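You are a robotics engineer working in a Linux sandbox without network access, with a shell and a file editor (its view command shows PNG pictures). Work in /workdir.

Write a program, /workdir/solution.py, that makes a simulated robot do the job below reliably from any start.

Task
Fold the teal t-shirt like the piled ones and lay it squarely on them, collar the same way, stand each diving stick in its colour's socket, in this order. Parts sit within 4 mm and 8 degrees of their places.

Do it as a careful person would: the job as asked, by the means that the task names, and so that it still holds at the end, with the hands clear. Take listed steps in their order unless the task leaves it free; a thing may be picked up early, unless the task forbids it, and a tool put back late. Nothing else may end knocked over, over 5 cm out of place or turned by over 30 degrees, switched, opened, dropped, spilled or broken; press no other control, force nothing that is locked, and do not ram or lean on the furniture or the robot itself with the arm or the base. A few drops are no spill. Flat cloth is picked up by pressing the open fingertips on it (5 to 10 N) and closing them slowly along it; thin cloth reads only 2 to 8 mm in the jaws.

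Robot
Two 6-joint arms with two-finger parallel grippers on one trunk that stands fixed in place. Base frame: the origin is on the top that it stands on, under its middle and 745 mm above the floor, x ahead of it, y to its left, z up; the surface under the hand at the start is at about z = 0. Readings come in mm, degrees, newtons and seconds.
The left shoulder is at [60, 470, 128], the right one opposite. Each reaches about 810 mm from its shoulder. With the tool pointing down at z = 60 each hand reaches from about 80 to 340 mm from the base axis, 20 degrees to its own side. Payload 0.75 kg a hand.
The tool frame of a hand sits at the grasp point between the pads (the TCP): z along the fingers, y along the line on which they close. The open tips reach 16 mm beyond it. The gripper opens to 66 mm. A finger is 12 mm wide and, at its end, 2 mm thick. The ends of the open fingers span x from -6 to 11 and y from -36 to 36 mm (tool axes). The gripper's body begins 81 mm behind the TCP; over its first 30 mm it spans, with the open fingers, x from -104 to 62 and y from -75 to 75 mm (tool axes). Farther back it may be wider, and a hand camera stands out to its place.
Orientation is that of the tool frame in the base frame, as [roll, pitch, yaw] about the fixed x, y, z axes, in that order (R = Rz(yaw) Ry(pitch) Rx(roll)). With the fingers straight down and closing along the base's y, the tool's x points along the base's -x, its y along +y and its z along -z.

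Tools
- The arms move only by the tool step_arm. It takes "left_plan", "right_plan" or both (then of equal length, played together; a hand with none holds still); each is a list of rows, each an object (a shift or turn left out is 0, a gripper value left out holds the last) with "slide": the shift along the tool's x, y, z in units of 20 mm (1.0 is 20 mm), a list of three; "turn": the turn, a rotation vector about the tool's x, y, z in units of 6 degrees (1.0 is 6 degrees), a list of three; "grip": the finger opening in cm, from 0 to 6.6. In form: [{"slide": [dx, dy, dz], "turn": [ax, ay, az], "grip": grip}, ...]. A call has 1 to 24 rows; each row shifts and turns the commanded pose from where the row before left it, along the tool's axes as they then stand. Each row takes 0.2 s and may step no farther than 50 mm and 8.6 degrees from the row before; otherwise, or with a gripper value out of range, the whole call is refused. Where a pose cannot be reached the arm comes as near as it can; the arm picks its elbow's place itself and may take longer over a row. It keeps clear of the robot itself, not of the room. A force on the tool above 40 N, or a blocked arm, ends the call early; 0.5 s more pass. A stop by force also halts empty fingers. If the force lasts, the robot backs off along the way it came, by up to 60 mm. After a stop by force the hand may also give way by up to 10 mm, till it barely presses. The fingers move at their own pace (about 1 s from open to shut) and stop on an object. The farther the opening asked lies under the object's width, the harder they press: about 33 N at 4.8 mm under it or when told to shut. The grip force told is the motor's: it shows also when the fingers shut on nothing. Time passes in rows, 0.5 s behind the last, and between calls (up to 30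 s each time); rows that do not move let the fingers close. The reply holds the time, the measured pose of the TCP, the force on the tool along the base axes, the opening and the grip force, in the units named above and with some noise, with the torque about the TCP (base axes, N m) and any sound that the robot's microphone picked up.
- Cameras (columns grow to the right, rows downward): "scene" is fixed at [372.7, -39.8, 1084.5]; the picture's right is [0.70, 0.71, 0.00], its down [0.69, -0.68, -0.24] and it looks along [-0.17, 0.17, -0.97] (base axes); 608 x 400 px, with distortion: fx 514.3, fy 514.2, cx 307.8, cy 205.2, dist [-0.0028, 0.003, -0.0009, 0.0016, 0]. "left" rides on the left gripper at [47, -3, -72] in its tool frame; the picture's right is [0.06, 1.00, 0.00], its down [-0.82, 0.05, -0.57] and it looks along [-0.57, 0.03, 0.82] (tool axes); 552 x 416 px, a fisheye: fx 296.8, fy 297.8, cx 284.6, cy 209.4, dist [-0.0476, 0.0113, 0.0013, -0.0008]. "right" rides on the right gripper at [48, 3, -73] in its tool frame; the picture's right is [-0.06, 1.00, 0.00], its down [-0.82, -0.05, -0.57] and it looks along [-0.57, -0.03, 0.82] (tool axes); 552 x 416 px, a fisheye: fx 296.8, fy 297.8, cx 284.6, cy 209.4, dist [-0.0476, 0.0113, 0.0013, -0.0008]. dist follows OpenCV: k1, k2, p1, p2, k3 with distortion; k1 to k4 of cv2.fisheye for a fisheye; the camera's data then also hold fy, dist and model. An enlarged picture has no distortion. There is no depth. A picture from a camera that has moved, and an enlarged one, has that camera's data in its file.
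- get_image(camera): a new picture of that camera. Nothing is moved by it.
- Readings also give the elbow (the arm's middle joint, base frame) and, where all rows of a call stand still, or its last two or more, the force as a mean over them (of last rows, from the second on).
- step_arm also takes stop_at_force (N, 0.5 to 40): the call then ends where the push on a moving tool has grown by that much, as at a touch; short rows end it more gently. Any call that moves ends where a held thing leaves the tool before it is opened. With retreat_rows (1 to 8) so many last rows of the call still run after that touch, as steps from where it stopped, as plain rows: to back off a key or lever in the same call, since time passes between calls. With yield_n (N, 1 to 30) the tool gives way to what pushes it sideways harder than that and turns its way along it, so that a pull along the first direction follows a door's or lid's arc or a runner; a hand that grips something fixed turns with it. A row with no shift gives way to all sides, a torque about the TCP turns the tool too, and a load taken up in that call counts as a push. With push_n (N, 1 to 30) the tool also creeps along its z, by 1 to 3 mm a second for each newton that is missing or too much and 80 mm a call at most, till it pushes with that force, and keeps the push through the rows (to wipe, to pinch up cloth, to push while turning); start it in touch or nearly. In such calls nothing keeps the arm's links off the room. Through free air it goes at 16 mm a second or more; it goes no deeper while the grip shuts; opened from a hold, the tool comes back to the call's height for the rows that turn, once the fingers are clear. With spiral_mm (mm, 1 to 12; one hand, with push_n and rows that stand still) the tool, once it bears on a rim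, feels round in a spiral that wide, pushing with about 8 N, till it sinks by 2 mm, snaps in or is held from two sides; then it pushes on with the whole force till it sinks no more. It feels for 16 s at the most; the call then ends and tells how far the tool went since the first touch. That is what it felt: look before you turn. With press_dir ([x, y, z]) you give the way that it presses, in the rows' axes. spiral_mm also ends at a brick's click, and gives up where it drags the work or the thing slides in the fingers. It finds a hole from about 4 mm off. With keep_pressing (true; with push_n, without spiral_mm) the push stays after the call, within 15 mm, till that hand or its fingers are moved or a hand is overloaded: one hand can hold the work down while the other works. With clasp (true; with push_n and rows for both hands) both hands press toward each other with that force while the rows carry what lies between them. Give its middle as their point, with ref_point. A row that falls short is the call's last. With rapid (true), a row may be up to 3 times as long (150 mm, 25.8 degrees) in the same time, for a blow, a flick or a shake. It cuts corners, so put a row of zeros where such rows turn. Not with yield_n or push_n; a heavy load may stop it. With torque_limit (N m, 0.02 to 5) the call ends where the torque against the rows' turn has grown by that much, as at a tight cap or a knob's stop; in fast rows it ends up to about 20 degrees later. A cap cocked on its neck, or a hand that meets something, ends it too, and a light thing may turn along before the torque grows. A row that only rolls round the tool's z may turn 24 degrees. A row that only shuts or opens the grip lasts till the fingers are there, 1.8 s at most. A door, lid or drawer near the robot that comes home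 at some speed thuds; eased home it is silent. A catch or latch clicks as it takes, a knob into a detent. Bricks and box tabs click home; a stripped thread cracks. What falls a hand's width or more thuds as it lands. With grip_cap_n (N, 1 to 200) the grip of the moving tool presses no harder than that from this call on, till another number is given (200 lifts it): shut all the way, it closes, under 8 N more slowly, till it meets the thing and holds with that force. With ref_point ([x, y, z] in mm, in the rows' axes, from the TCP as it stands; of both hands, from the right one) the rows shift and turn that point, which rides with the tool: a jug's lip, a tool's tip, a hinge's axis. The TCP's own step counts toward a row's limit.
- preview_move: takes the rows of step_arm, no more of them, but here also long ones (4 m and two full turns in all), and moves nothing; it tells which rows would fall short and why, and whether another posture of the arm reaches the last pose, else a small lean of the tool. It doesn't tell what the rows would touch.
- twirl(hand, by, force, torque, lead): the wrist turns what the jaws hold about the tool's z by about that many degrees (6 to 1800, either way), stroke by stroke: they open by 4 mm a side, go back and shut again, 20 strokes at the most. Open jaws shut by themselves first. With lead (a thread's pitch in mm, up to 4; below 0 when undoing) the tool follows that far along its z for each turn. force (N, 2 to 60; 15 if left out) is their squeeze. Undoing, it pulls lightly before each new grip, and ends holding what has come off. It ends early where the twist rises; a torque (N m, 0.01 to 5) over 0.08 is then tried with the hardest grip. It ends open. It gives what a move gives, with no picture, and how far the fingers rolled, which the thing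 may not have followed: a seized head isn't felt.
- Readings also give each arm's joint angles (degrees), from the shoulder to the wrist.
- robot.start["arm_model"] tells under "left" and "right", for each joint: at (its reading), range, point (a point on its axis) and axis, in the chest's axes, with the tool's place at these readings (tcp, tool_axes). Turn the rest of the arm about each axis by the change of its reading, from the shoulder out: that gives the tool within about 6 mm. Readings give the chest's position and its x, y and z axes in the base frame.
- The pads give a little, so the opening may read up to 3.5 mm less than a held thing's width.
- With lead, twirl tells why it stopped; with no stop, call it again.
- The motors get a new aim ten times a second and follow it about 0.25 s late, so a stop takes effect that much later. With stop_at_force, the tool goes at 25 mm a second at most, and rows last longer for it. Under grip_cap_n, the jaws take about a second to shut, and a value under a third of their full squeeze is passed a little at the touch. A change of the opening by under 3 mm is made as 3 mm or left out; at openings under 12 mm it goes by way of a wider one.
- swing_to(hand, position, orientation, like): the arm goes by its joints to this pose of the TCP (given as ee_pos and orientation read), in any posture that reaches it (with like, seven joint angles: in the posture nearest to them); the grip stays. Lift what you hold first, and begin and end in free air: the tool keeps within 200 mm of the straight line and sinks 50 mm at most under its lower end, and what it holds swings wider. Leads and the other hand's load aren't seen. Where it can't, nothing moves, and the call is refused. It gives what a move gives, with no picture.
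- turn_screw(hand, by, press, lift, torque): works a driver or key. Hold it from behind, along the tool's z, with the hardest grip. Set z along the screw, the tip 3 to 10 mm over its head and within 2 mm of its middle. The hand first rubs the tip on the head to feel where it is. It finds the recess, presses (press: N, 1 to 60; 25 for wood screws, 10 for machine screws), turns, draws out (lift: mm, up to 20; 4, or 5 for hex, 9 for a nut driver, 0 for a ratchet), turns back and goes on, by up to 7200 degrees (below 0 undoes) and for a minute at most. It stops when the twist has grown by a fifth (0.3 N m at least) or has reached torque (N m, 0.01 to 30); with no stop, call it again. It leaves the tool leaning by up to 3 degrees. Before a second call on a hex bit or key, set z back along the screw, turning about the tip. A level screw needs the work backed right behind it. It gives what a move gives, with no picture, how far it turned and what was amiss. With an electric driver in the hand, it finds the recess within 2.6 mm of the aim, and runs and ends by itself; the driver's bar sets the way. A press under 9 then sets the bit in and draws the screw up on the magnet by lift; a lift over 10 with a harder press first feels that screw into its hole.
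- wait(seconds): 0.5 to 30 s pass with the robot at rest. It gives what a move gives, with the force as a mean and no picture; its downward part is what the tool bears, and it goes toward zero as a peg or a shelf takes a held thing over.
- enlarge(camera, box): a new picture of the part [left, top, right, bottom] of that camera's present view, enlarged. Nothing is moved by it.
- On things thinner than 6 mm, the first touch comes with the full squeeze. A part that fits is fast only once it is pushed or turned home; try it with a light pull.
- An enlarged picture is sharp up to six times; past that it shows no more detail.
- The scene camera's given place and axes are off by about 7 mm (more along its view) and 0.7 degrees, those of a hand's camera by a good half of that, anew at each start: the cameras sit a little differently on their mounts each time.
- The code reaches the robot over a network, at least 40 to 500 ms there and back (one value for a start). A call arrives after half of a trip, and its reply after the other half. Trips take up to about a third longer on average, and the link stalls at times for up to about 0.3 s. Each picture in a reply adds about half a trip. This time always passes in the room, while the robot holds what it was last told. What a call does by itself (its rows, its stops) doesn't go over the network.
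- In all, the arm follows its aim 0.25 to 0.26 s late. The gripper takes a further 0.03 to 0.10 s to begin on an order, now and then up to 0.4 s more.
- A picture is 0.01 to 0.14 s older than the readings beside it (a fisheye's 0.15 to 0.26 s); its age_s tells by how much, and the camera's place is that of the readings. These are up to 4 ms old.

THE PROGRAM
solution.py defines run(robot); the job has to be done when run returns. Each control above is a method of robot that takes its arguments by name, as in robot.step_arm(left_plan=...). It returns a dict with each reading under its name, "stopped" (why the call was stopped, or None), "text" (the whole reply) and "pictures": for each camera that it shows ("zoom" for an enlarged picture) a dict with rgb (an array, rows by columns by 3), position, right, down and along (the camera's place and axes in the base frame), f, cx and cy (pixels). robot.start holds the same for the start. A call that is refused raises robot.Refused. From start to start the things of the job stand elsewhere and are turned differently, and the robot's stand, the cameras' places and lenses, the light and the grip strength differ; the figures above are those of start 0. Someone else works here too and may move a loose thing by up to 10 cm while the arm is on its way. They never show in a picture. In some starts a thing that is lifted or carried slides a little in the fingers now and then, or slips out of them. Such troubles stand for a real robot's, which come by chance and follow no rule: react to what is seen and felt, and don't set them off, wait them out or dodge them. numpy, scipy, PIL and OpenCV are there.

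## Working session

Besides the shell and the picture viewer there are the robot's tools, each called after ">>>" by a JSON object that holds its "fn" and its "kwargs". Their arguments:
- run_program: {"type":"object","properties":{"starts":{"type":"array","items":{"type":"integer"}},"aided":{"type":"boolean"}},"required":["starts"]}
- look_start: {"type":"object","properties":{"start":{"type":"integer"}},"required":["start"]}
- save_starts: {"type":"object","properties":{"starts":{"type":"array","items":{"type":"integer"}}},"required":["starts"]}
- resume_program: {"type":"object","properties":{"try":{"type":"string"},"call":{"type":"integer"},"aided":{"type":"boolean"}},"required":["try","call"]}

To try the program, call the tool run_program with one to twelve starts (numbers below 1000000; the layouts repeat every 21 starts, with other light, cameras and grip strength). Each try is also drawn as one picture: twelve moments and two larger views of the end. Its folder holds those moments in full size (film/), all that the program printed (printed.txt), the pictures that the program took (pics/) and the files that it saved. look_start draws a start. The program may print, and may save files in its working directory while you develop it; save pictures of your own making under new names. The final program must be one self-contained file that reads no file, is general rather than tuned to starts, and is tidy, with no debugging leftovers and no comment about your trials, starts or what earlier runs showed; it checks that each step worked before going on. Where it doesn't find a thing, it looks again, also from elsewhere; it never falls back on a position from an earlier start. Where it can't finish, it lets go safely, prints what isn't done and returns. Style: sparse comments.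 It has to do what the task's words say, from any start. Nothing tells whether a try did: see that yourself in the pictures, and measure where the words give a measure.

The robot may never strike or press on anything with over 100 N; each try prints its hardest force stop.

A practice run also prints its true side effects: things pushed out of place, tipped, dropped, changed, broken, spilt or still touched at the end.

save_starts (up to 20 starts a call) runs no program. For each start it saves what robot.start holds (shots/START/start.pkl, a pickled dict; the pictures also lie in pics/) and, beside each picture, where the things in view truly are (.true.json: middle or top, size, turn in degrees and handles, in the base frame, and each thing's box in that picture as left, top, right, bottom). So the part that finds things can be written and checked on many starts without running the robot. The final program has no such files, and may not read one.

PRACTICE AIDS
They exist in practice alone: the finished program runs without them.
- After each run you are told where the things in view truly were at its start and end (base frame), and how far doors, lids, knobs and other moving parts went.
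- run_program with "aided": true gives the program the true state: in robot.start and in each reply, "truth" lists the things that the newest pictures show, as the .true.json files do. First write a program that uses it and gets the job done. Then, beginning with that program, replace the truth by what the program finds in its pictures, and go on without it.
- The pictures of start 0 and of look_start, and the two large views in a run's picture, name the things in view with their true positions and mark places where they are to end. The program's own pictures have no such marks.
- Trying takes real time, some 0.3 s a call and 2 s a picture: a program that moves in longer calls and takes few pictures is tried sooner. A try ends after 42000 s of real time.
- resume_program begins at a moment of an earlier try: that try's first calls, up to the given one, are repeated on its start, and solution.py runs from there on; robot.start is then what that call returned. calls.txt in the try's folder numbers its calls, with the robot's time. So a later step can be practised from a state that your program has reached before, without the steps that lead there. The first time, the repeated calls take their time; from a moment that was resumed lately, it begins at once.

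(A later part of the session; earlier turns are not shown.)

```bash
cd /workdir/dev; sed -n 420,460p src/e_shirt.py; cat src/d_cloth.py; cat src/z_main.py
```

```text
        shape = np.inf if collar is None or not face_up(shirt) else vec(
            *np.abs(np.ptp(own, axis=0) - size) / 22, (1 - shirt.area / np.ptp(own, axis=0).prod()) / 0.18,
            abs(frame.local(collar.origin)[1]) / 22, abs(wrap(collar.angle - frame.angle - 180)) / 13,
            abs(frame.local(DESK.xy[sun].mean(0))[1]) / 17, creases(shirt, sun, frame) / 1350)
        place = vec(overhang.max() / 13, -overhang.min() / 22, abs(wrap(frame.angle - self.pile.angle)) / 8)
        self.rig.log('RESULT', 'size', np.ptp(own, axis=0), 'overhang far,left,near,right', overhang, 'angle', frame.angle - self.pile.angle, 'shape l,w,fill,collar,turn,sun,crease', shape * 100, 'place', place * 100, find_collar.best)  #D
        self.rig.log('   TRUE', self.rig.truth.get('teal t-shirt'), self.rig.truth.get('folded white t-shirt'))  #D
        for swing, slant in ((-50, 55), (0, 62)): look_at(self.rig, 'left', at(self.pile.place(115, 0), 55), 270, swing, slant, lowest=110); self.rig.log('oblique')  #D
        self.rig.move(left=ASIDE)  #D
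        return max(np.max(shape), place.max())

    def run(self):
        """A shirt that ends up untidy is taken off the pile and folded afresh."""
        for attempt in itertools.count():
            self.rig.log('ATTEMPT', attempt)  #D
            try:
                body, self.sleeves = self.spread(), vec(0, 0)
                for step in (self.fold_sides, self.fold_sleeves, self.fold_half, self.turn_onto_pile):
                    body = self.persist(step, body)
                if self.flaw() < 1 + 0.04 * attempt and attempt:  #D
                if self.flaw() < 1 + 0.04 * attempt:  #F
                    return
                collar = Frame(self.pile.origin, self.pile.angle + 180)
                self.lead = self.neck_point(find_collar(self.shirt, 75, 4.2, collar, 70, 35) or collar)
            except Upset as upset:  #D
                self.rig.log('UPSET', upset)  #D
            except Upset:  #F
                self.look()
            if time.time() > self.deadline - TIME_TO_FOLD:
                raise Trouble("the t-shirt does not lie neatly on the pile")


# ---------------------------------------------------------------- handling cloth

DIPS = (-10, 5, 20, 30, 38, 44, 50, 56, 62, 70, 80, 90, 100, 110, 125, 140, 155, 170)
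LEANS = vec(list(itertools.product(range(-60, 61, 15), DIPS, range(-80, 81, 20))))
LEAN_FRAMES = vec([aim(twist, dip) @ spin("x", side) for twist, dip, side in LEANS])
TRAIL, COMB = 40.0, 35.0


class Upset(Trouble):
    """The cloth has slipped, or is not where it was seen."""


def off_pile(pile, points):
    s, w = np.moveaxis(pile.local(points), -1, 0)
    return np.maximum(np.abs(s - PILE_LENGTH / 2) - PILE_LENGTH / 2, np.abs(w) - PILE_WIDTH / 2)


class Hands:
    """Pinches cloth, carries it and lets it go. Places are those of the fingertips.

    A grip is a point of the cloth's edge and the direction along which the fingers are to close.
    """

    def __init__(self, rig, pile, refuge, table_end):
        self.rig, self.pile, self.refuge, self.table_end = rig, pile, refuge, table_end

    def spot(self, shirt, edge, depth):
        """Where to pinch: that far inside the edge, clear of the pile's side and of the table's end."""
        depth = min(depth, shirt.depths.max())
        places, deeper = DESK.xy[shirt.depths >= depth], shirt.depths[shirt.depths >= depth] - depth
        cost = (norm(places - edge, axis=1) + 1.5 * deeper + 120 * (np.abs(off_pile(self.pile, places) - 4) < 18)
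                + 60 * (places[:, 0] > self.table_end - 14))
        p = places[(cost < cost.min() + 3) & (norm(places - places[cost.argmin()], axis=1) < 18)].mean(0)
        return at(p, PILE_TOP * (off_pile(self.pile, p) < 0))

    def attitudes(self, hand, path, azimuths, partner=None, last_axis=None, tilt=np.eye(3)):
        """Cost and tool frames of the smoothest clear way along a path that begins with a pinch."""
        arm, steps, total, before = self.rig.arms[hand], [], None, None
        for i, tips in enumerate(path):
            frames = (np.eye(3) if i else tilt) @ spin("z", azimuths[i]) @ LEAN_FRAMES
            places = tips - frames[..., 2] * TIP
            q, ok = arm.comfortable(places, frames)
            hull = hull_of(places, frames)
            gaps = [arm.room(places, frames) - 8, (hull[..., 2] - PILE_TOP * (off_pile(self.pile, hull) < 12)).min(1)]
            if partner is not None:
                gaps.append((((tips + partner[i]) / 2 - hull) @ unit(partner[i] - tips)).min(1) * 1.5 + 6)
            cost = ((((LEANS - (0, 90, 0)) / (25, 45, 40 if i else 1)) ** 2).sum(1) + 200 * ~ok
                    + 100 * (gaps[0] < 0) + 100 * (gaps[1] < 10) + (np.maximum(22 - vec(gaps), 0) ** 2).sum(0) / 30
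                    + np.maximum(42 - q[:, 2], 0) ** 2 / 40)
            if not i:
                above, usable = arm.comfortable(places - frames[..., 2] * 40 + UP * 45, frames)
                cost += 30 * ~usable + np.clip(np.abs(above - q)[:, 3:].max(1) - 20, 0, 40) ** 2 / 50
            if last_axis is not None and i == len(path) - 1:
                cost += 25 * ((frames[..., 2] - last_axis) ** 2).sum(1)
            keep = np.argsort(cost)[:400]
            state = np.c_[q[keep, 3:] / 35, frames[keep].reshape(-1, 9) * 2]
            sums = total[:, None] + cdist(before, state, "sqeuclidean") if i else np.zeros((1, len(keep)))
            steps.append((frames[keep], sums.argmin(0)))
            total, before = sums.min(0) + cost[keep], state
        chosen, k = [], total.argmin()
        for frames, links in reversed(steps):
            chosen.insert(0, frames[k])
            k = links[k]
        return total.min(), chosen

    def gets_at(self, hand, place, closing):
        return min(self.attitudes(hand, [place + UP * 6], [closing + flip])[0] for flip in (90, -90)) < 100

    def plan(self, shirt, grips, legs, depth, turning, scoop):
        """Cost of a transport, and its legs as poses for each hand; the first of them is the pinch."""
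        path, ends = [vec([self.spot(shirt, edge, depth) + UP * (6 + 0.4 * scoop) for edge, _ in grips.values()])], [0, 1]
        for leg in legs:
            for point in vec(leg).reshape(len(leg), -1, 3):
                path += list(np.linspace(path[-1], point, int(norm(point - path[-1], axis=1).max() / 70) + 2)[1:])
            ends.append(len(path))
        path = vec(path)
        path[1:, :, 2] = np.maximum(path[1:, :, 2], (PILE_TOP + 14) * (off_pile(self.pile, path[1:]) < 25))
        line, onward = heading((path[:, 0] - path[:, -1]).T), heading((path[-1] - path[-3])[0])
        last_axis = aim(onward + 180, 90 - TRAIL)[:, 2] if turning else None
        poses, total = {}, 0
        for k, (hand, (_, closing)) in enumerate(grips.items()):
            partner = path[:, 1 - k] if len(grips) > 1 else None
            tilt = turned(np.cross(at(bearing(closing), 0), UP) * scoop)
            cost, frames = min((self.attitudes(hand, path[:, k], closing + flip + line - line[0], partner, last_axis, tilt)
                                for flip in (90, -90)), key=lambda option: option[0])
            poses[hand], total = [by_tips(p, frame) for p, frame in zip(path[:, k], frames)], total + cost
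            self.rig.log('  plan', hand, 'cost', cost, 'far', round(self.rig.arms[hand].distance(path[0, k])), 'dips', [round(np.degrees(np.arcsin(-f[2, 2]))) for f in frames], 'trail', round(np.degrees(np.arcsin(frames[-1][:, 2] @ -at(bearing(onward), 0)))))  #D
        return total, [{hand: poses[hand][i:j] for hand in poses} for i, j in zip(ends, ends[1:])]

    def transport(self, shirt, grips, legs, opening, depth, stride, turning=False, scoop=0.0):
        """Pinch, follow each leg's waypoints (a place for each hand), and let go.

        Where the cloth is turned over, the fingers trail at the end and comb out the pinched edge.
        To take all layers of a thick fold, they lean by the angle scoop, so that one of them gets under it.
        """
        first, *stages = self.plan(shirt, grips, legs, depth, turning, scoop)[1]
        self.pinch(shirt, grips, {hand: poses[0][1] for hand, poses in first.items()}, opening, depth, 5.0 * (scoop > 0))
        for i, stage in enumerate(stages):
            self.carry({h: [(p + UP * 5 * (i == 0), f) for p, f in poses] for h, poses in stage.items()},
                       stride=stride, rest=3 * (stage is not stages[-1]))
            if turning or stage is stages[-1]:
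                self.rig.settle(6, 1, **{hand: poses[-1] for hand, poses in stage.items()})
                self.rig.log('   goal', *[tips_of(p[-1]) for p in stage.values()], 'off', *[self.rig.tips(h) - tips_of(p[-1]) for h, p in stage.items()])  #D
        onward = unit(at(vec(legs[-1][-1]).reshape(-1, 3)[0] - vec(legs[-1][0]).reshape(-1, 3)[0], 0))
        self.release(list(grips), opening * 0.75, onward * COMB * turning)

    def pinch(self, shirt, grips, frames, opening, depth, thickness=0.0):
        rig, seen = self.rig, {}

        def lowered(hand, cloth):
            frame = frames[hand]
            height = 2 + np.abs(frame[2]) @ (9, opening / 2, 0)
            return by_tips(self.spot(cloth, grips[hand][0], depth) + UP * height, frame)

        if not all(rig.arms[hand].reaches(lowered(hand, shirt)) for hand in grips):
            raise Upset("the cloth lies out of reach")
        for hand in sorted(grips, reverse=True):
            p, frame = lowered(hand, shirt)
            rig.move(**{hand: (p - frame[:, 2] * 40 + UP * 45, frame, opening)}, rest=1)
            seen[hand] = revised(shirt, rig.look(hand), shirt.height)
            rig.log('  hover', hand, rig.joints(hand)[3:], 'edge off', seen[hand].depth(grips[hand][0]), 'shift', (lowered(hand, seen[hand])[0] - p)[:2])  #D
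            if seen[hand].depth(grips[hand][0]) > 26 or norm((lowered(hand, seen[hand])[0] - p)[:2]) > 34:
                self.withdraw(list(seen))
                raise Upset("the shirt has been moved")
        empty = list(grips)
        for _ in range(3):
            poses = {hand: lowered(hand, seen[hand]) for hand in empty}
            rig.move(**{h: [(p + at(-50 * frame[2, 1] * frame[:, 1], 25), frame, opening), (p, frame)]
                        for h, (p, frame) in poses.items()})
            if any(norm(rig.pose(h)[0] - p) > 35 for h, (p, _) in poses.items()):
                rig.state('astray', poses)  #D
                break
            for hand, (p, _) in poses.items():
                rig.log('   want', hand, tips_of(poses[hand]), 'at', rig.tips(hand))  #D
                self.close_on(hand, p, opening)
            empty = [hand for hand in empty if not self.holds(hand) or rig.width(hand) < thickness]
            if not empty:
                return
            if not thickness:
                depth, opening = depth + 7, min(opening + 14, 60)
            thickness = 0.0
            rig.grip(empty, opening, 1)
            rig.move(**{hand: (rig.pose(hand)[0] + UP * 30, frames[hand]) for hand in empty})
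        self.release(list(grips), opening)
        raise Upset("the fingers did not take the cloth")

    def close_on(self, hand, goal, opening):
        """Press the open fingertips on the cloth and close them along it."""
        rig = self.rig
        here, frame = rig.pose(hand)
        off = at(goal - here, 0)
        rows = [row(frame.T @ off * min(1, 15 / (norm(off) + 1e-9)))] + [row()] * (4 + int(abs(here[2] - goal[2]) / 6))
        sinking = -frame[2] * abs(frame[2, 1]) * opening / 12
        rows += [row(sinking + ((-1) ** i, 0, 0), opening=opening * i / 4) for i in (3, 2, 1, 0)]
        done = rig.step({hand: rows}, push_n=6, press_dir=(frame.T @ -UP).tolist())
        rig.state('shut', [hand])  #D
        if not done or rig.last[hand + "_grasp_force"] < 3:
            rig.grip([hand], 0, 1)
            rig.state('shut again', [hand])  #D
        for _ in range(2):
            if rig.last[hand + "_grasp_force"] < 6.5 and 0.9 < rig.width(hand) < 5.5:
                rig.step({hand: [row((1, 0, 0), opening=rig.width(hand)), row((-1, 0, 0), opening=0)]})
                rig.state('shut anew', [hand])  #D

    def holds(self, hand):
        return 0.9 < self.rig.width(hand) < 17

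    def carry(self, poses, **options):
        done = self.rig.move(**poses, **options)
        self.rig.state('carried', poses)  #D
        if not done or not all(self.holds(hand) for hand in poses):
            self.put_down(list(poses))
            raise Upset("the shirt slipped out of the fingers")

    def put_down(self, hands):
        """Lay what still hangs from a hand on the free part of the table, with the held corner drawn out."""
        rig, holding = self.rig, [hand for hand in hands if self.holds(hand)][-1:]
        self.release([hand for hand in hands if hand not in holding], 40)
        for hand in holding:
            if rig.tips(hand)[2] > 150:
                rig.move(**{h: park(rig, h) for h in hands if h != hand})
                self.lay_at_refuge(hand, rig.tips(hand)[2] + 60)
            self.release([hand], 40)

    def lay_at_refuge(self, hand, height):
        """Returns the place where the held corner comes to lie."""
        arm, poses = self.rig.arms[hand], []
        toward, distance = arm.toward(self.refuge), arm.distance(self.refuge)
        for ahead, z, dip in ((60, height, 25), (20, 160, 40), (-110, 45, 55)):
            out = min(distance + ahead, np.sqrt(765 ** 2 - (z - arm.shoulder[2]) ** 2))
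            poses.append(by_tips(at(arm.shoulder[:2] + bearing(toward) * out, z), aim(toward, dip)))
        self.rig.move(**{hand: poses})
        return self.rig.tips(hand)[:2]

    def release(self, hands, opening, onward=0):
        if hands:
            self.rig.grip(hands, opening, 1)
            self.withdraw(hands, onward)

    def withdraw(self, hands, onward=0):
        away = {}
        for hand in hands:
            p, frame = self.rig.pose(hand)
            if self.rig.arms[hand].room(p + onward, frame) > 0:
                p = p + onward
            back = p - frame[:, 2] * 25 + UP * 25
            away[hand] = [(p, frame), (back, frame), (at(back - frame[:, 2] * 30, max(back[2] + 40, 160)), frame, 66)]
        self.rig.move(**away, stride=32)


# ---------------------------------------------------------------- the job

def stand_clear(rig):
    """Open the fingers and take both hands out of the way."""
    for hand in ("right", "left"):
        p, frame = rig.pose(hand)
        if rig.width(hand) < 30:
            rig.grip([hand], 40, 1)
        rig.move(**{hand: [(at(p, max(p[2], 240)), frame), park(rig, hand)]})


def run(robot):
    rig, marks, shirt = Rig(robot), {}, None
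    for part in ("t-shirt", "diving sticks"):
        if part != "t-shirt" and time.time() - rig.t0 > 12500: break  #D
        try:
            marks = marks or calibrate(rig)
            if part == "t-shirt":
                shirt = ShirtJob(rig, marks)
                shirt.run()
            else:
                StickJob(rig, marks, shirt and shirt.pile).run()
        except (Trouble, robot.Refused) as trouble:
            rig.log('TROUBLE', trouble)  #D
            print(f"Not done ({part}): {trouble}")
        except Exception as e:  #D
            import traceback; rig.log(traceback.format_exc()); print('EXC', repr(e)[:100], [(x.name, x.lineno) for x in traceback.extract_tb(e.__traceback__)][-2:])  #D
        stand_clear(rig)
    rig.log('END', [(n, t.get('centre'), t.get('tilt')) for n, t in rig.truth.items()])  #D
```

```bash
cd /workdir/dev; cat src/f_sticks.py
```

```text
# ---------------------------------------------------------------- standing the sticks

GRIP_FROM_MIDDLE, STICK_OPENING, BORE = 42.0, 36.0, 10.6


def column(p, top, radius):
    return [vec(*(p[:2] + radius * bearing(a)), z) for z in np.arange(top, 0, -18) for a in range(0, 360, 60)]


def socket_mouth(view, colour, near, radius=45):
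    """Middle of the coloured ring round a socket's empty bore; None if no such ring is near."""
    grid = Grid(near - radius, near + radius, 0.5)
    mask = coloured(view.top(grid, SOCKET_TOP)[0], colour, 0.75).astype(np.float32)
    r = np.hypot(*np.mgrid[-20:20.1:0.5, -20:20.1:0.5])
    rim, bore, beyond = (r > BORE) & (r < BORE + 3), r < BORE, (r > 18) & (r < 20)
    kernel = rim / rim.sum() - bore / bore.sum() - 0.2 * beyond / beyond.sum()
    fit = cv2.filter2D(mask, -1, kernel.astype(np.float32), borderType=cv2.BORDER_CONSTANT)
    socket_mouth.fit = fit.max()  #D
    best = grid.xy.reshape(-1, 2)[fit.argmax()]
    return grid.xy[(fit > fit.max() - 0.04) & (norm(grid.xy - best, axis=2) < 5)].mean(0) if fit.max() > 0.42 else None


def end_of_stick(view, rim, outward):
    """Line of sight to the edge of a held stick's end, looked for round the place rim; None if it is not clear."""
    eye = view.pose()[0]
    across = unit(np.cross(outward, rim - eye))
    ahead = unit(np.cross(rim - eye, across))
    t, u = np.mgrid[-15:11:0.25, -20:20:0.25]
    rgb = view.sample(rim + t[..., None] * ahead + u[..., None] * across)[0]
    inner = (abs(t + 7.5) < 4.5) & (abs(u) < 4)
    inner &= np.ptp(rgb, axis=2) >= np.median(np.ptp(rgb[inner], axis=1))
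    hue, saturation, _ = cv2.cvtColor(np.median(rgb[inner], 0)[None, None], cv2.COLOR_RGB2HSV)[0, 0]
    hsv = cv2.cvtColor(rgb, cv2.COLOR_RGB2HSV)
    like = (abs(wrap(hsv[..., 0] - hue)) < 18 - 11 * saturation) & (hsv[..., 1] > 0.6 * saturation) & (abs(u) < 16)
    like = cv2.morphologyEx(cv2.medianBlur(like.astype(np.uint8), 7), cv2.MORPH_OPEN, np.ones((1, 17)))
    over_band, over_specks = (cv2.morphologyEx(like, cv2.MORPH_CLOSE, np.ones((n, 1))) for n in (25, 9))
    labels = cv2.connectedComponents(np.where(t < -1, over_band, over_specks))[1]
    body = labels == 1 + np.bincount(labels[inner], minlength=2)[1:].argmax()
    end_of_stick.dbg = (rgb, body)  #D
    end = t[body].max(initial=-15)
    if saturation < 0.2 or not -10 < end < 9 or not (body & (t < end - 4)).any():
        return None
    return unit(rim + ahead * end + across * u[body & (abs(t - end + 4) < 2)].mean() - eye)


def stick_in_hand(view, foot, axis):
    """Foot and direction of the held stick, fitted to where its ends show in the picture, and whether both do."""
    eye = view.pose()[0]
    across = unit(np.cross(axis, eye - foot))
    basis, lever = vec(axis, np.cross(across, axis), across), STICK_LENGTH / 2 + GRIP_FROM_MIDDLE

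    def placed(x):
        lean = unit(axis + x[3:] * (0.06, 0.035) @ basis[1:])
        return foot + axis * lever + x[:3] * (6, 2.5, 2) @ basis - lean * lever, lean

    def rims(x):
        end, lean = placed(x)
        return end + basis[1] * STICK_AXIS, end + lean * STICK_LENGTH - basis[1] * STICK_AXIS

    rays = [end_of_stick(view, rim, axis * sign) for rim, sign in zip(rims(np.zeros(5)), (-1, 1))]
    stick_in_hand.ends = [ray is not None for ray in rays]  #D
    stick_in_hand.dbg = [(end_of_stick(view, rim, axis * sign), end_of_stick.dbg)[1] for rim, sign in zip(rims(np.zeros(5)), (-1, 1))]  #D
    fit = least_squares(lambda x: np.hstack([x] + [np.cross(rim - eye, ray) / 0.5 for rim, ray in zip(rims(x), rays)
                                                   if ray is not None]), np.zeros(5))
    return *placed(fit.x), all(ray is not None for ray in rays)


class StickJob:
    """What is known of the sticks and their sockets, and the steps to stand them."""

    def __init__(self, rig, marks, pile):
        self.rig, self.arm, self.pile = rig, rig.arms["left"], pile
        self.holes = {c: p[:2] for (kind, c), p in marks.items() if kind == "socket"}
        self.lying = {c: (p[:2], vec(0, 1)) for (kind, c), p in marks.items() if kind == "stick"}
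        self.standing = set()

    def obstacles(self, but):
        points = column(self.arm.shoulder, 130, 75) + column(vec(0, 0), 500, 25)
        for colour, p in self.holes.items():
            points += column(p, SOCKET_TOP, 15) + (column(p, STICK_LENGTH + 6, 9) if colour in self.standing else [])
        for colour, (p, along) in self.lying.items():
            points += [at(p + along * s + left_of(along) * w, z) for s in range(-60, 61, 12)
                       for w, z in ((-9, 8), (0, 16), (9, 8)) if colour != but]
        if self.pile is not None:
            points += [at(self.pile.place(s, w), PILE_TOP + 45) for s in np.linspace(0, PILE_LENGTH, 9)
                       for w in np.linspace(-PILE_WIDTH / 2, PILE_WIDTH / 2, 7)]
        return vec(points)

    def note_sticks(self, view):
        lying = {c: stick for c, stick in lying_sticks(view).items() if c not in self.standing}
        self.lying.update(lying)
        return lying

    def note_sockets(self, seen):
        """The stand is rigid, so the sockets out of sight move with those that were seen."""
        both = [c for c in seen if c in self.holes]
        if both:
            old, new = (vec([places[c] for c in both]) @ (1, 1j) for places in (self.holes, seen))
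            twist = np.angle(np.vdot(old - old.mean(), new - new.mean())) if len(both) > 1 else 0.0
            for colour, p in self.holes.items():
                moved = (complex(*p) - old.mean()) * np.exp(1j * twist) + new.mean()
                self.holes[colour] = vec(moved.real, moved.imag)
        self.holes.update(seen)

    def mouths(self, view, radius):
        seen = {c: socket_mouth(view, c, self.holes.get(c, self.stand()), radius) for c in STICKS if c not in self.standing}
        return {c: p for c, p in seen.items() if p is not None}

    def stand(self):
        return np.mean(list(self.holes.values()), 0) if self.holes else vec(270, 350)

    def find_socket(self, colour):
        for roll, shift in ((0, (0, 0)), (60, (0, 0)), (0, (60, 0)), (0, (0, -110)), (0, (0, 110)), (0, (-60, 0))):
            view = look_at(self.rig, "left", at(self.holes.get(colour, self.stand()) + shift, SOCKET_TOP), 290,
                           roll=roll, lowest=200)
            seen = self.mouths(view, 150) if view is not None else {}
            self.note_sockets(seen)
            if colour in seen:
                return True
        return False

    def find_stick(self, colour):
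        """Look at a lying stick from above, searching the table if it is not where it was."""
        spots = [self.lying[colour][0]] * 2 if colour in self.lying else []
        spots += [self.stand() + (90, 0), (420, 330), (420, 130), (280, 520), (400, -30), (200, 250), (200, 130),
                  (130, 330), (400, -200)]
        for i, spot in enumerate(spots):
            for _ in range(2):
                view = look_at(self.rig, "left", at(spot, STICK_AXIS), 270 if i < 2 else 340, roll=50 * (i == 1), lowest=180)
                if view is None or colour not in self.note_sticks(view):
                    break
                if norm(self.lying[colour][0] - spot) < 70:
                    return True
                spot = self.lying[colour][0]
        return False

    def upright(self, colour, held, foot, points):
        """Clearance and tool frame of the best way to stand the held stick in its socket."""
        best = (-np.inf, None)
        for azimuth in range(-180, 180, 10):
            frame = spin("z", azimuth) @ held
            low, high = ((at(self.holes[colour], z) - frame @ foot, frame) for z in (4, 150))
            if self.arm.easy(low, -5) and self.arm.inverse(high) is not None:
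                score = (min(clearance(low, points, STICK_OPENING), self.arm.room(*low), 20)
                         - np.abs(self.arm.inverse(low)[[3, 5]]).sum() / 60 - 8 * (not self.arm.easy(high, 10)))
                best = max(best, (score, frame), key=lambda option: option[0])
        return best

    def plan(self, colour):
        """Grasp near one end with the fingers leaning along the stick, so that they lean when it stands too."""
        middle, along = self.lying[colour]
        points, options = self.obstacles(colour), []
        for top, dip in itertools.product((along, -along), (45, 55, 65, 75)):
            pose = by_tips(at(middle + top * (GRIP_FROM_MIDDLE - 5), 5), aim(heading(-top), dip))
            if self.arm.easy(pose, 10) and self.arm.easy((pose[0] + UP * 60, pose[1]), 10):
                foot = pose[1].T @ (at(middle - top * STICK_LENGTH / 2, STICK_AXIS) - pose[0])
                score, _ = self.upright(colour, aim(0, dip + 90), foot, points)
                options.append((min(score, clearance(pose, points, STICK_OPENING)) - (dip - 45) / 5, top, pose))
        self.rig.log('plan', colour, [round(o[0]) if np.isfinite(o[0]) else None for o in options])  #D
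        best = max(options, key=lambda option: option[0], default=[-np.inf])
        return best[1:] if np.isfinite(best[0]) else None

    def holding(self):
        return 10 < self.rig.width("left") < 24

    def still_there(self, colour, top):
        """Whether the end of the stick that is about to be grasped shows where it was seen."""
        view, end = self.rig.look("left"), self.lying[colour][0] + top * STICK_LENGTH / 2
        shares = []
        for ahead, heights in ((0, (5, 8, 11)), (22, (0, 2, 4))):
            rgb, seen = view.sample(vec([[at(end + top * ahead + left_of(top) * w, z) for w in range(-4, 5, 2)] for z in heights]))
            shares.append((coloured(rgb, colour, 0.75) & seen).mean())
        self.rig.log('  there', colour, vec(shares) * 100)  #D
        return shares[0] > 0.4 > shares[1]

    def pick(self, colour, wary):
        """Returns the held stick's foot and direction in the tool's axes; None if it was not taken."""
        rig, plan = self.rig, self.plan(colour)
        if plan is None:
            return None
        top, (p, frame) = plan
        rig.move(left=[(at(p, 190), frame, STICK_OPENING), (p + UP * 14, frame)])
        rig.settle(2.5, 2, left=(p + UP * 14, frame))
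        rig.state('over', ['left'])  #D
        if wary and not self.still_there(colour, top):
            rig.move(left=(at(p, 170), frame))
            return None
        for _ in range(3):
            rig.step({"left": [row()] * 7}, push_n=6, press_dir=(frame.T @ -UP).tolist())
            rig.state('touch', ['left'])  #D
            if rig.tips("left")[2] < 12:
                break
        rig.grip(["left"], 0, 1)
        rig.state('shut', ['left'])  #D
        p, frame = rig.pose("left")
        level = unit(np.cross(frame[:, 1], UP))
        axis = frame.T @ level * np.sign(level[:2] @ top)
        foot = frame.T @ (at(self.lying[colour][0] - top * STICK_LENGTH / 2, rig.tips("left")[2] + 1) - p) * [1, 0, 1]
        if not self.holding():
            rig.grip(["left"], STICK_OPENING, 1)
        rig.move(left=(at(p, 170), frame))
        rig.state('lifted', ['left'])  #D
        return (foot, axis) if self.holding() else None

    def hover(self, colour, foot, axis):
        """Hold the stick upright beside its socket and see where both are; a doubtful sight is taken anew.

        Returns the tool's frame and the stick's foot and axis; no frame if the stick has slid or the socket is lost.
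        """
        rig, expected = self.rig, [(foot, axis, 7, 3)]
        for tries_left, aside in zip((4, 3, 2, 1, 0), (22, 36 + 8j, 24 - 14j, 40 - 22j, 22)):
            side = unit(vec(0, 1, 0) - axis * axis[1])
            frame = self.upright(colour, vec(np.cross(side, axis), side, axis), foot, self.obstacles(colour))[1]
            if frame is None:
                break
            here, off = rig.pose("left"), complex(*unit(frame[:2] @ (vec(-47, 0, 72) + foot))) * aside
            goal = at(self.holes[colour] + (off.real, off.imag), 142) - frame @ foot, frame
            rig.move(left=[(at(here[0], max(here[0][2], 250)), here[1]), (goal[0] + UP * 15, frame), goal])
            rig.settle(4, 2, left=goal)
            rig.state('high', ['left'])  #D
            if not self.holding():
                break
            view, (p, now) = rig.look("left"), rig.pose("left")
            end, lean, whole = stick_in_hand(view, p + now @ foot, now @ axis)
            rig.log('  in hand', end - p - now @ foot, np.degrees(norm(lean - now @ axis)), stick_in_hand.ends)  #D
            mouth = socket_mouth(view, colour, self.holes[colour])
            mouth = socket_mouth(view, colour, self.holes[colour], 140) if mouth is None else mouth
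            rig.log('  mouth', None if mouth is None else mouth - self.holes[colour], socket_mouth.fit)  #D
            if mouth is not None:
                shift, end, lean = norm(mouth - self.holes[colour]), now.T @ (end - p), now.T @ lean
                self.note_sockets({colour: mouth})
                if shift < 10 and (whole or not tries_left) and any(
                        norm(end - f) < off and np.degrees(norm(lean - a)) < tilt for f, a, off, tilt in expected):
                    return turned(np.degrees(np.cross(frame @ lean, UP))) @ frame, end, lean
                expected += [(end, lean, 2, 1)] * whole
        return None, foot, axis

    def insert(self, colour, foot, axis):
        rig = self.rig
        for _ in range(4):
            frame, foot, axis = self.hover(colour, foot, axis)
            if frame is None:
                break
            goal = at(self.holes[colour], SOCKET_TOP + 8) - frame @ foot, frame
            rig.move(left=(goal[0] + UP * 6, frame))
            rig.settle(1.0, 3, left=goal)
            self.log_hover(colour, goal, foot)  #D
            height = rim = self.press(frame, foot)
            if rim > SOCKET_TOP - 10 and self.holding():
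                rig.step({"left": [row((0, 0, 0))] * 4}, push_n=6, spiral_mm=6, press_dir=(frame.T @ -UP).tolist())
                rig.log('  spiral', rig.last['text'][-420:].replace('\n', ' '))  #D
                height = self.press(frame, foot)
            if not self.holding():
                return False
            p, now = rig.pose("left")
            if height < 17 and norm((p + now @ foot)[:2] - self.holes[colour]) < 9.5:
                rig.grip(["left"], STICK_OPENING, 1)
                rig.move(left=[(p - now[:, 2] * 40 + UP * 10, now), (at(p - now[:, 2] * 50, 220), now)])
                return True
            if height > SOCKET_TOP - 10:
                # The height of the touch tells how far along the line of sight the foot really is.
                sight = foot - (47, 0, -72)
                foot = foot - sight / (frame @ sight)[2] * np.clip(rim - SOCKET_TOP, -8, 8)
            rig.move(left=(p + UP * 60, now))
        self.lay_down(colour)
        return False

    def log_hover(self, colour, goal, foot):  #D
        rig = self.rig  #D
        if not rig.truth: return  #D
        rig.look('left')  #D
        SOCK = {'purple': (-50, -25), 'green': (-50, 25), 'pink': (0, -25), 'yellow': (0, 25), 'blue': (50, -25), 'red': (50, 25)}  #D
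        st, t = rig.truth['diving stick stand'], rig.truth[colour + ' diving stick']  #D
        p, now = rig.pose('left')  #D
        rig.log('  low', 'off', (p + now @ foot) - at(self.holes[colour], SOCKET_TOP), 'TRUE', t['centre'][:2] - vec(st['centre'][:2]) - spin('z', wrap(st['yaw'], 90))[:2, :2] @ SOCK[colour], t['foot_top_z'][0] - 36, 'tilt', t['tilt'], 'cam', unit((now @ (vec(47, 0, -72) - foot))[:2]))  #D

    def press(self, frame, foot):
        """Press the held stick gently down till it sinks no more; returns the height of its foot."""
        height = np.inf
        for _ in range(5):
            self.rig.step({"left": [row()] * 8}, push_n=5, press_dir=(frame.T @ -UP).tolist())
            p, now = self.rig.pose("left")
            before, height = height, (p + now @ foot)[2]
            self.rig.log('  pressed', height, 'xy', (p + now @ foot)[:2], self.rig.force('left'), self.rig.width('left'))  #D
            if height < 9 or height > before - 2:
                break
        return height

    def lay_down(self, colour):
        """Put a stick that is still in the hand back where it lay."""
        rig = self.rig
        plan = self.plan(colour) if self.holding() else None
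        if plan is not None:
            p, frame = plan[1]
            here = rig.pose("left")
            rig.move(left=[(at(here[0], 260), here[1]), (at(p, 200), frame), (p + UP * 25, frame)])
            rig.step({"left": [row()] * 12}, push_n=3, press_dir=(frame.T @ -UP).tolist())
            rig.grip(["left"], STICK_OPENING, 1)
            rig.move(left=(at(p, 190), frame))

    def check(self):
        """Forget the sticks whose tops do not show above their sockets."""
        unseen = set(self.standing)
        for roll in (0, 60, -60):
            view = look_at(self.rig, "left", at(self.stand(), 100), 230, roll=roll, lowest=220) if unseen else None
            for colour in list(unseen) if view is not None else []:
                grid = Grid(self.holes[colour] - 14, self.holes[colour] + 14, 1)
                mask, disc = coloured(view.top(grid, STICK_LENGTH + 6)[0], colour, 0.75), grid.disc(10)
                cover = cv2.filter2D(mask.astype(np.float32), -1, disc / disc.sum())[5:-5, 5:-5].max()
                self.rig.log('check', colour, float(cover) * 100)  #D
                if cover > 0.9:
                    unseen.remove(colour)
        self.standing -= unseen

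    def stand_up(self, colour):
        for tries_left in (2, 1, 0):
            known = colour in self.holes and tries_left == 2
            if not (known or self.find_socket(colour)) or not self.find_stick(colour):
                return
            held = self.pick(colour, wary=tries_left > 0)
            if held is not None and self.insert(colour, *held):
                self.standing.add(colour)
                self.lying.pop(colour)
                return

    def run(self):
        for _ in range(3):
            for colour in ("pink", "yellow", "green", "purple", "red", "blue"):
                if colour not in self.standing:
                    self.stand_up(colour)
            self.check()
            if len(self.standing) == len(STICKS):
                return
        raise Trouble("not standing in their sockets: the " + ", ".join(set(STICKS) - self.standing) + " stick")
```

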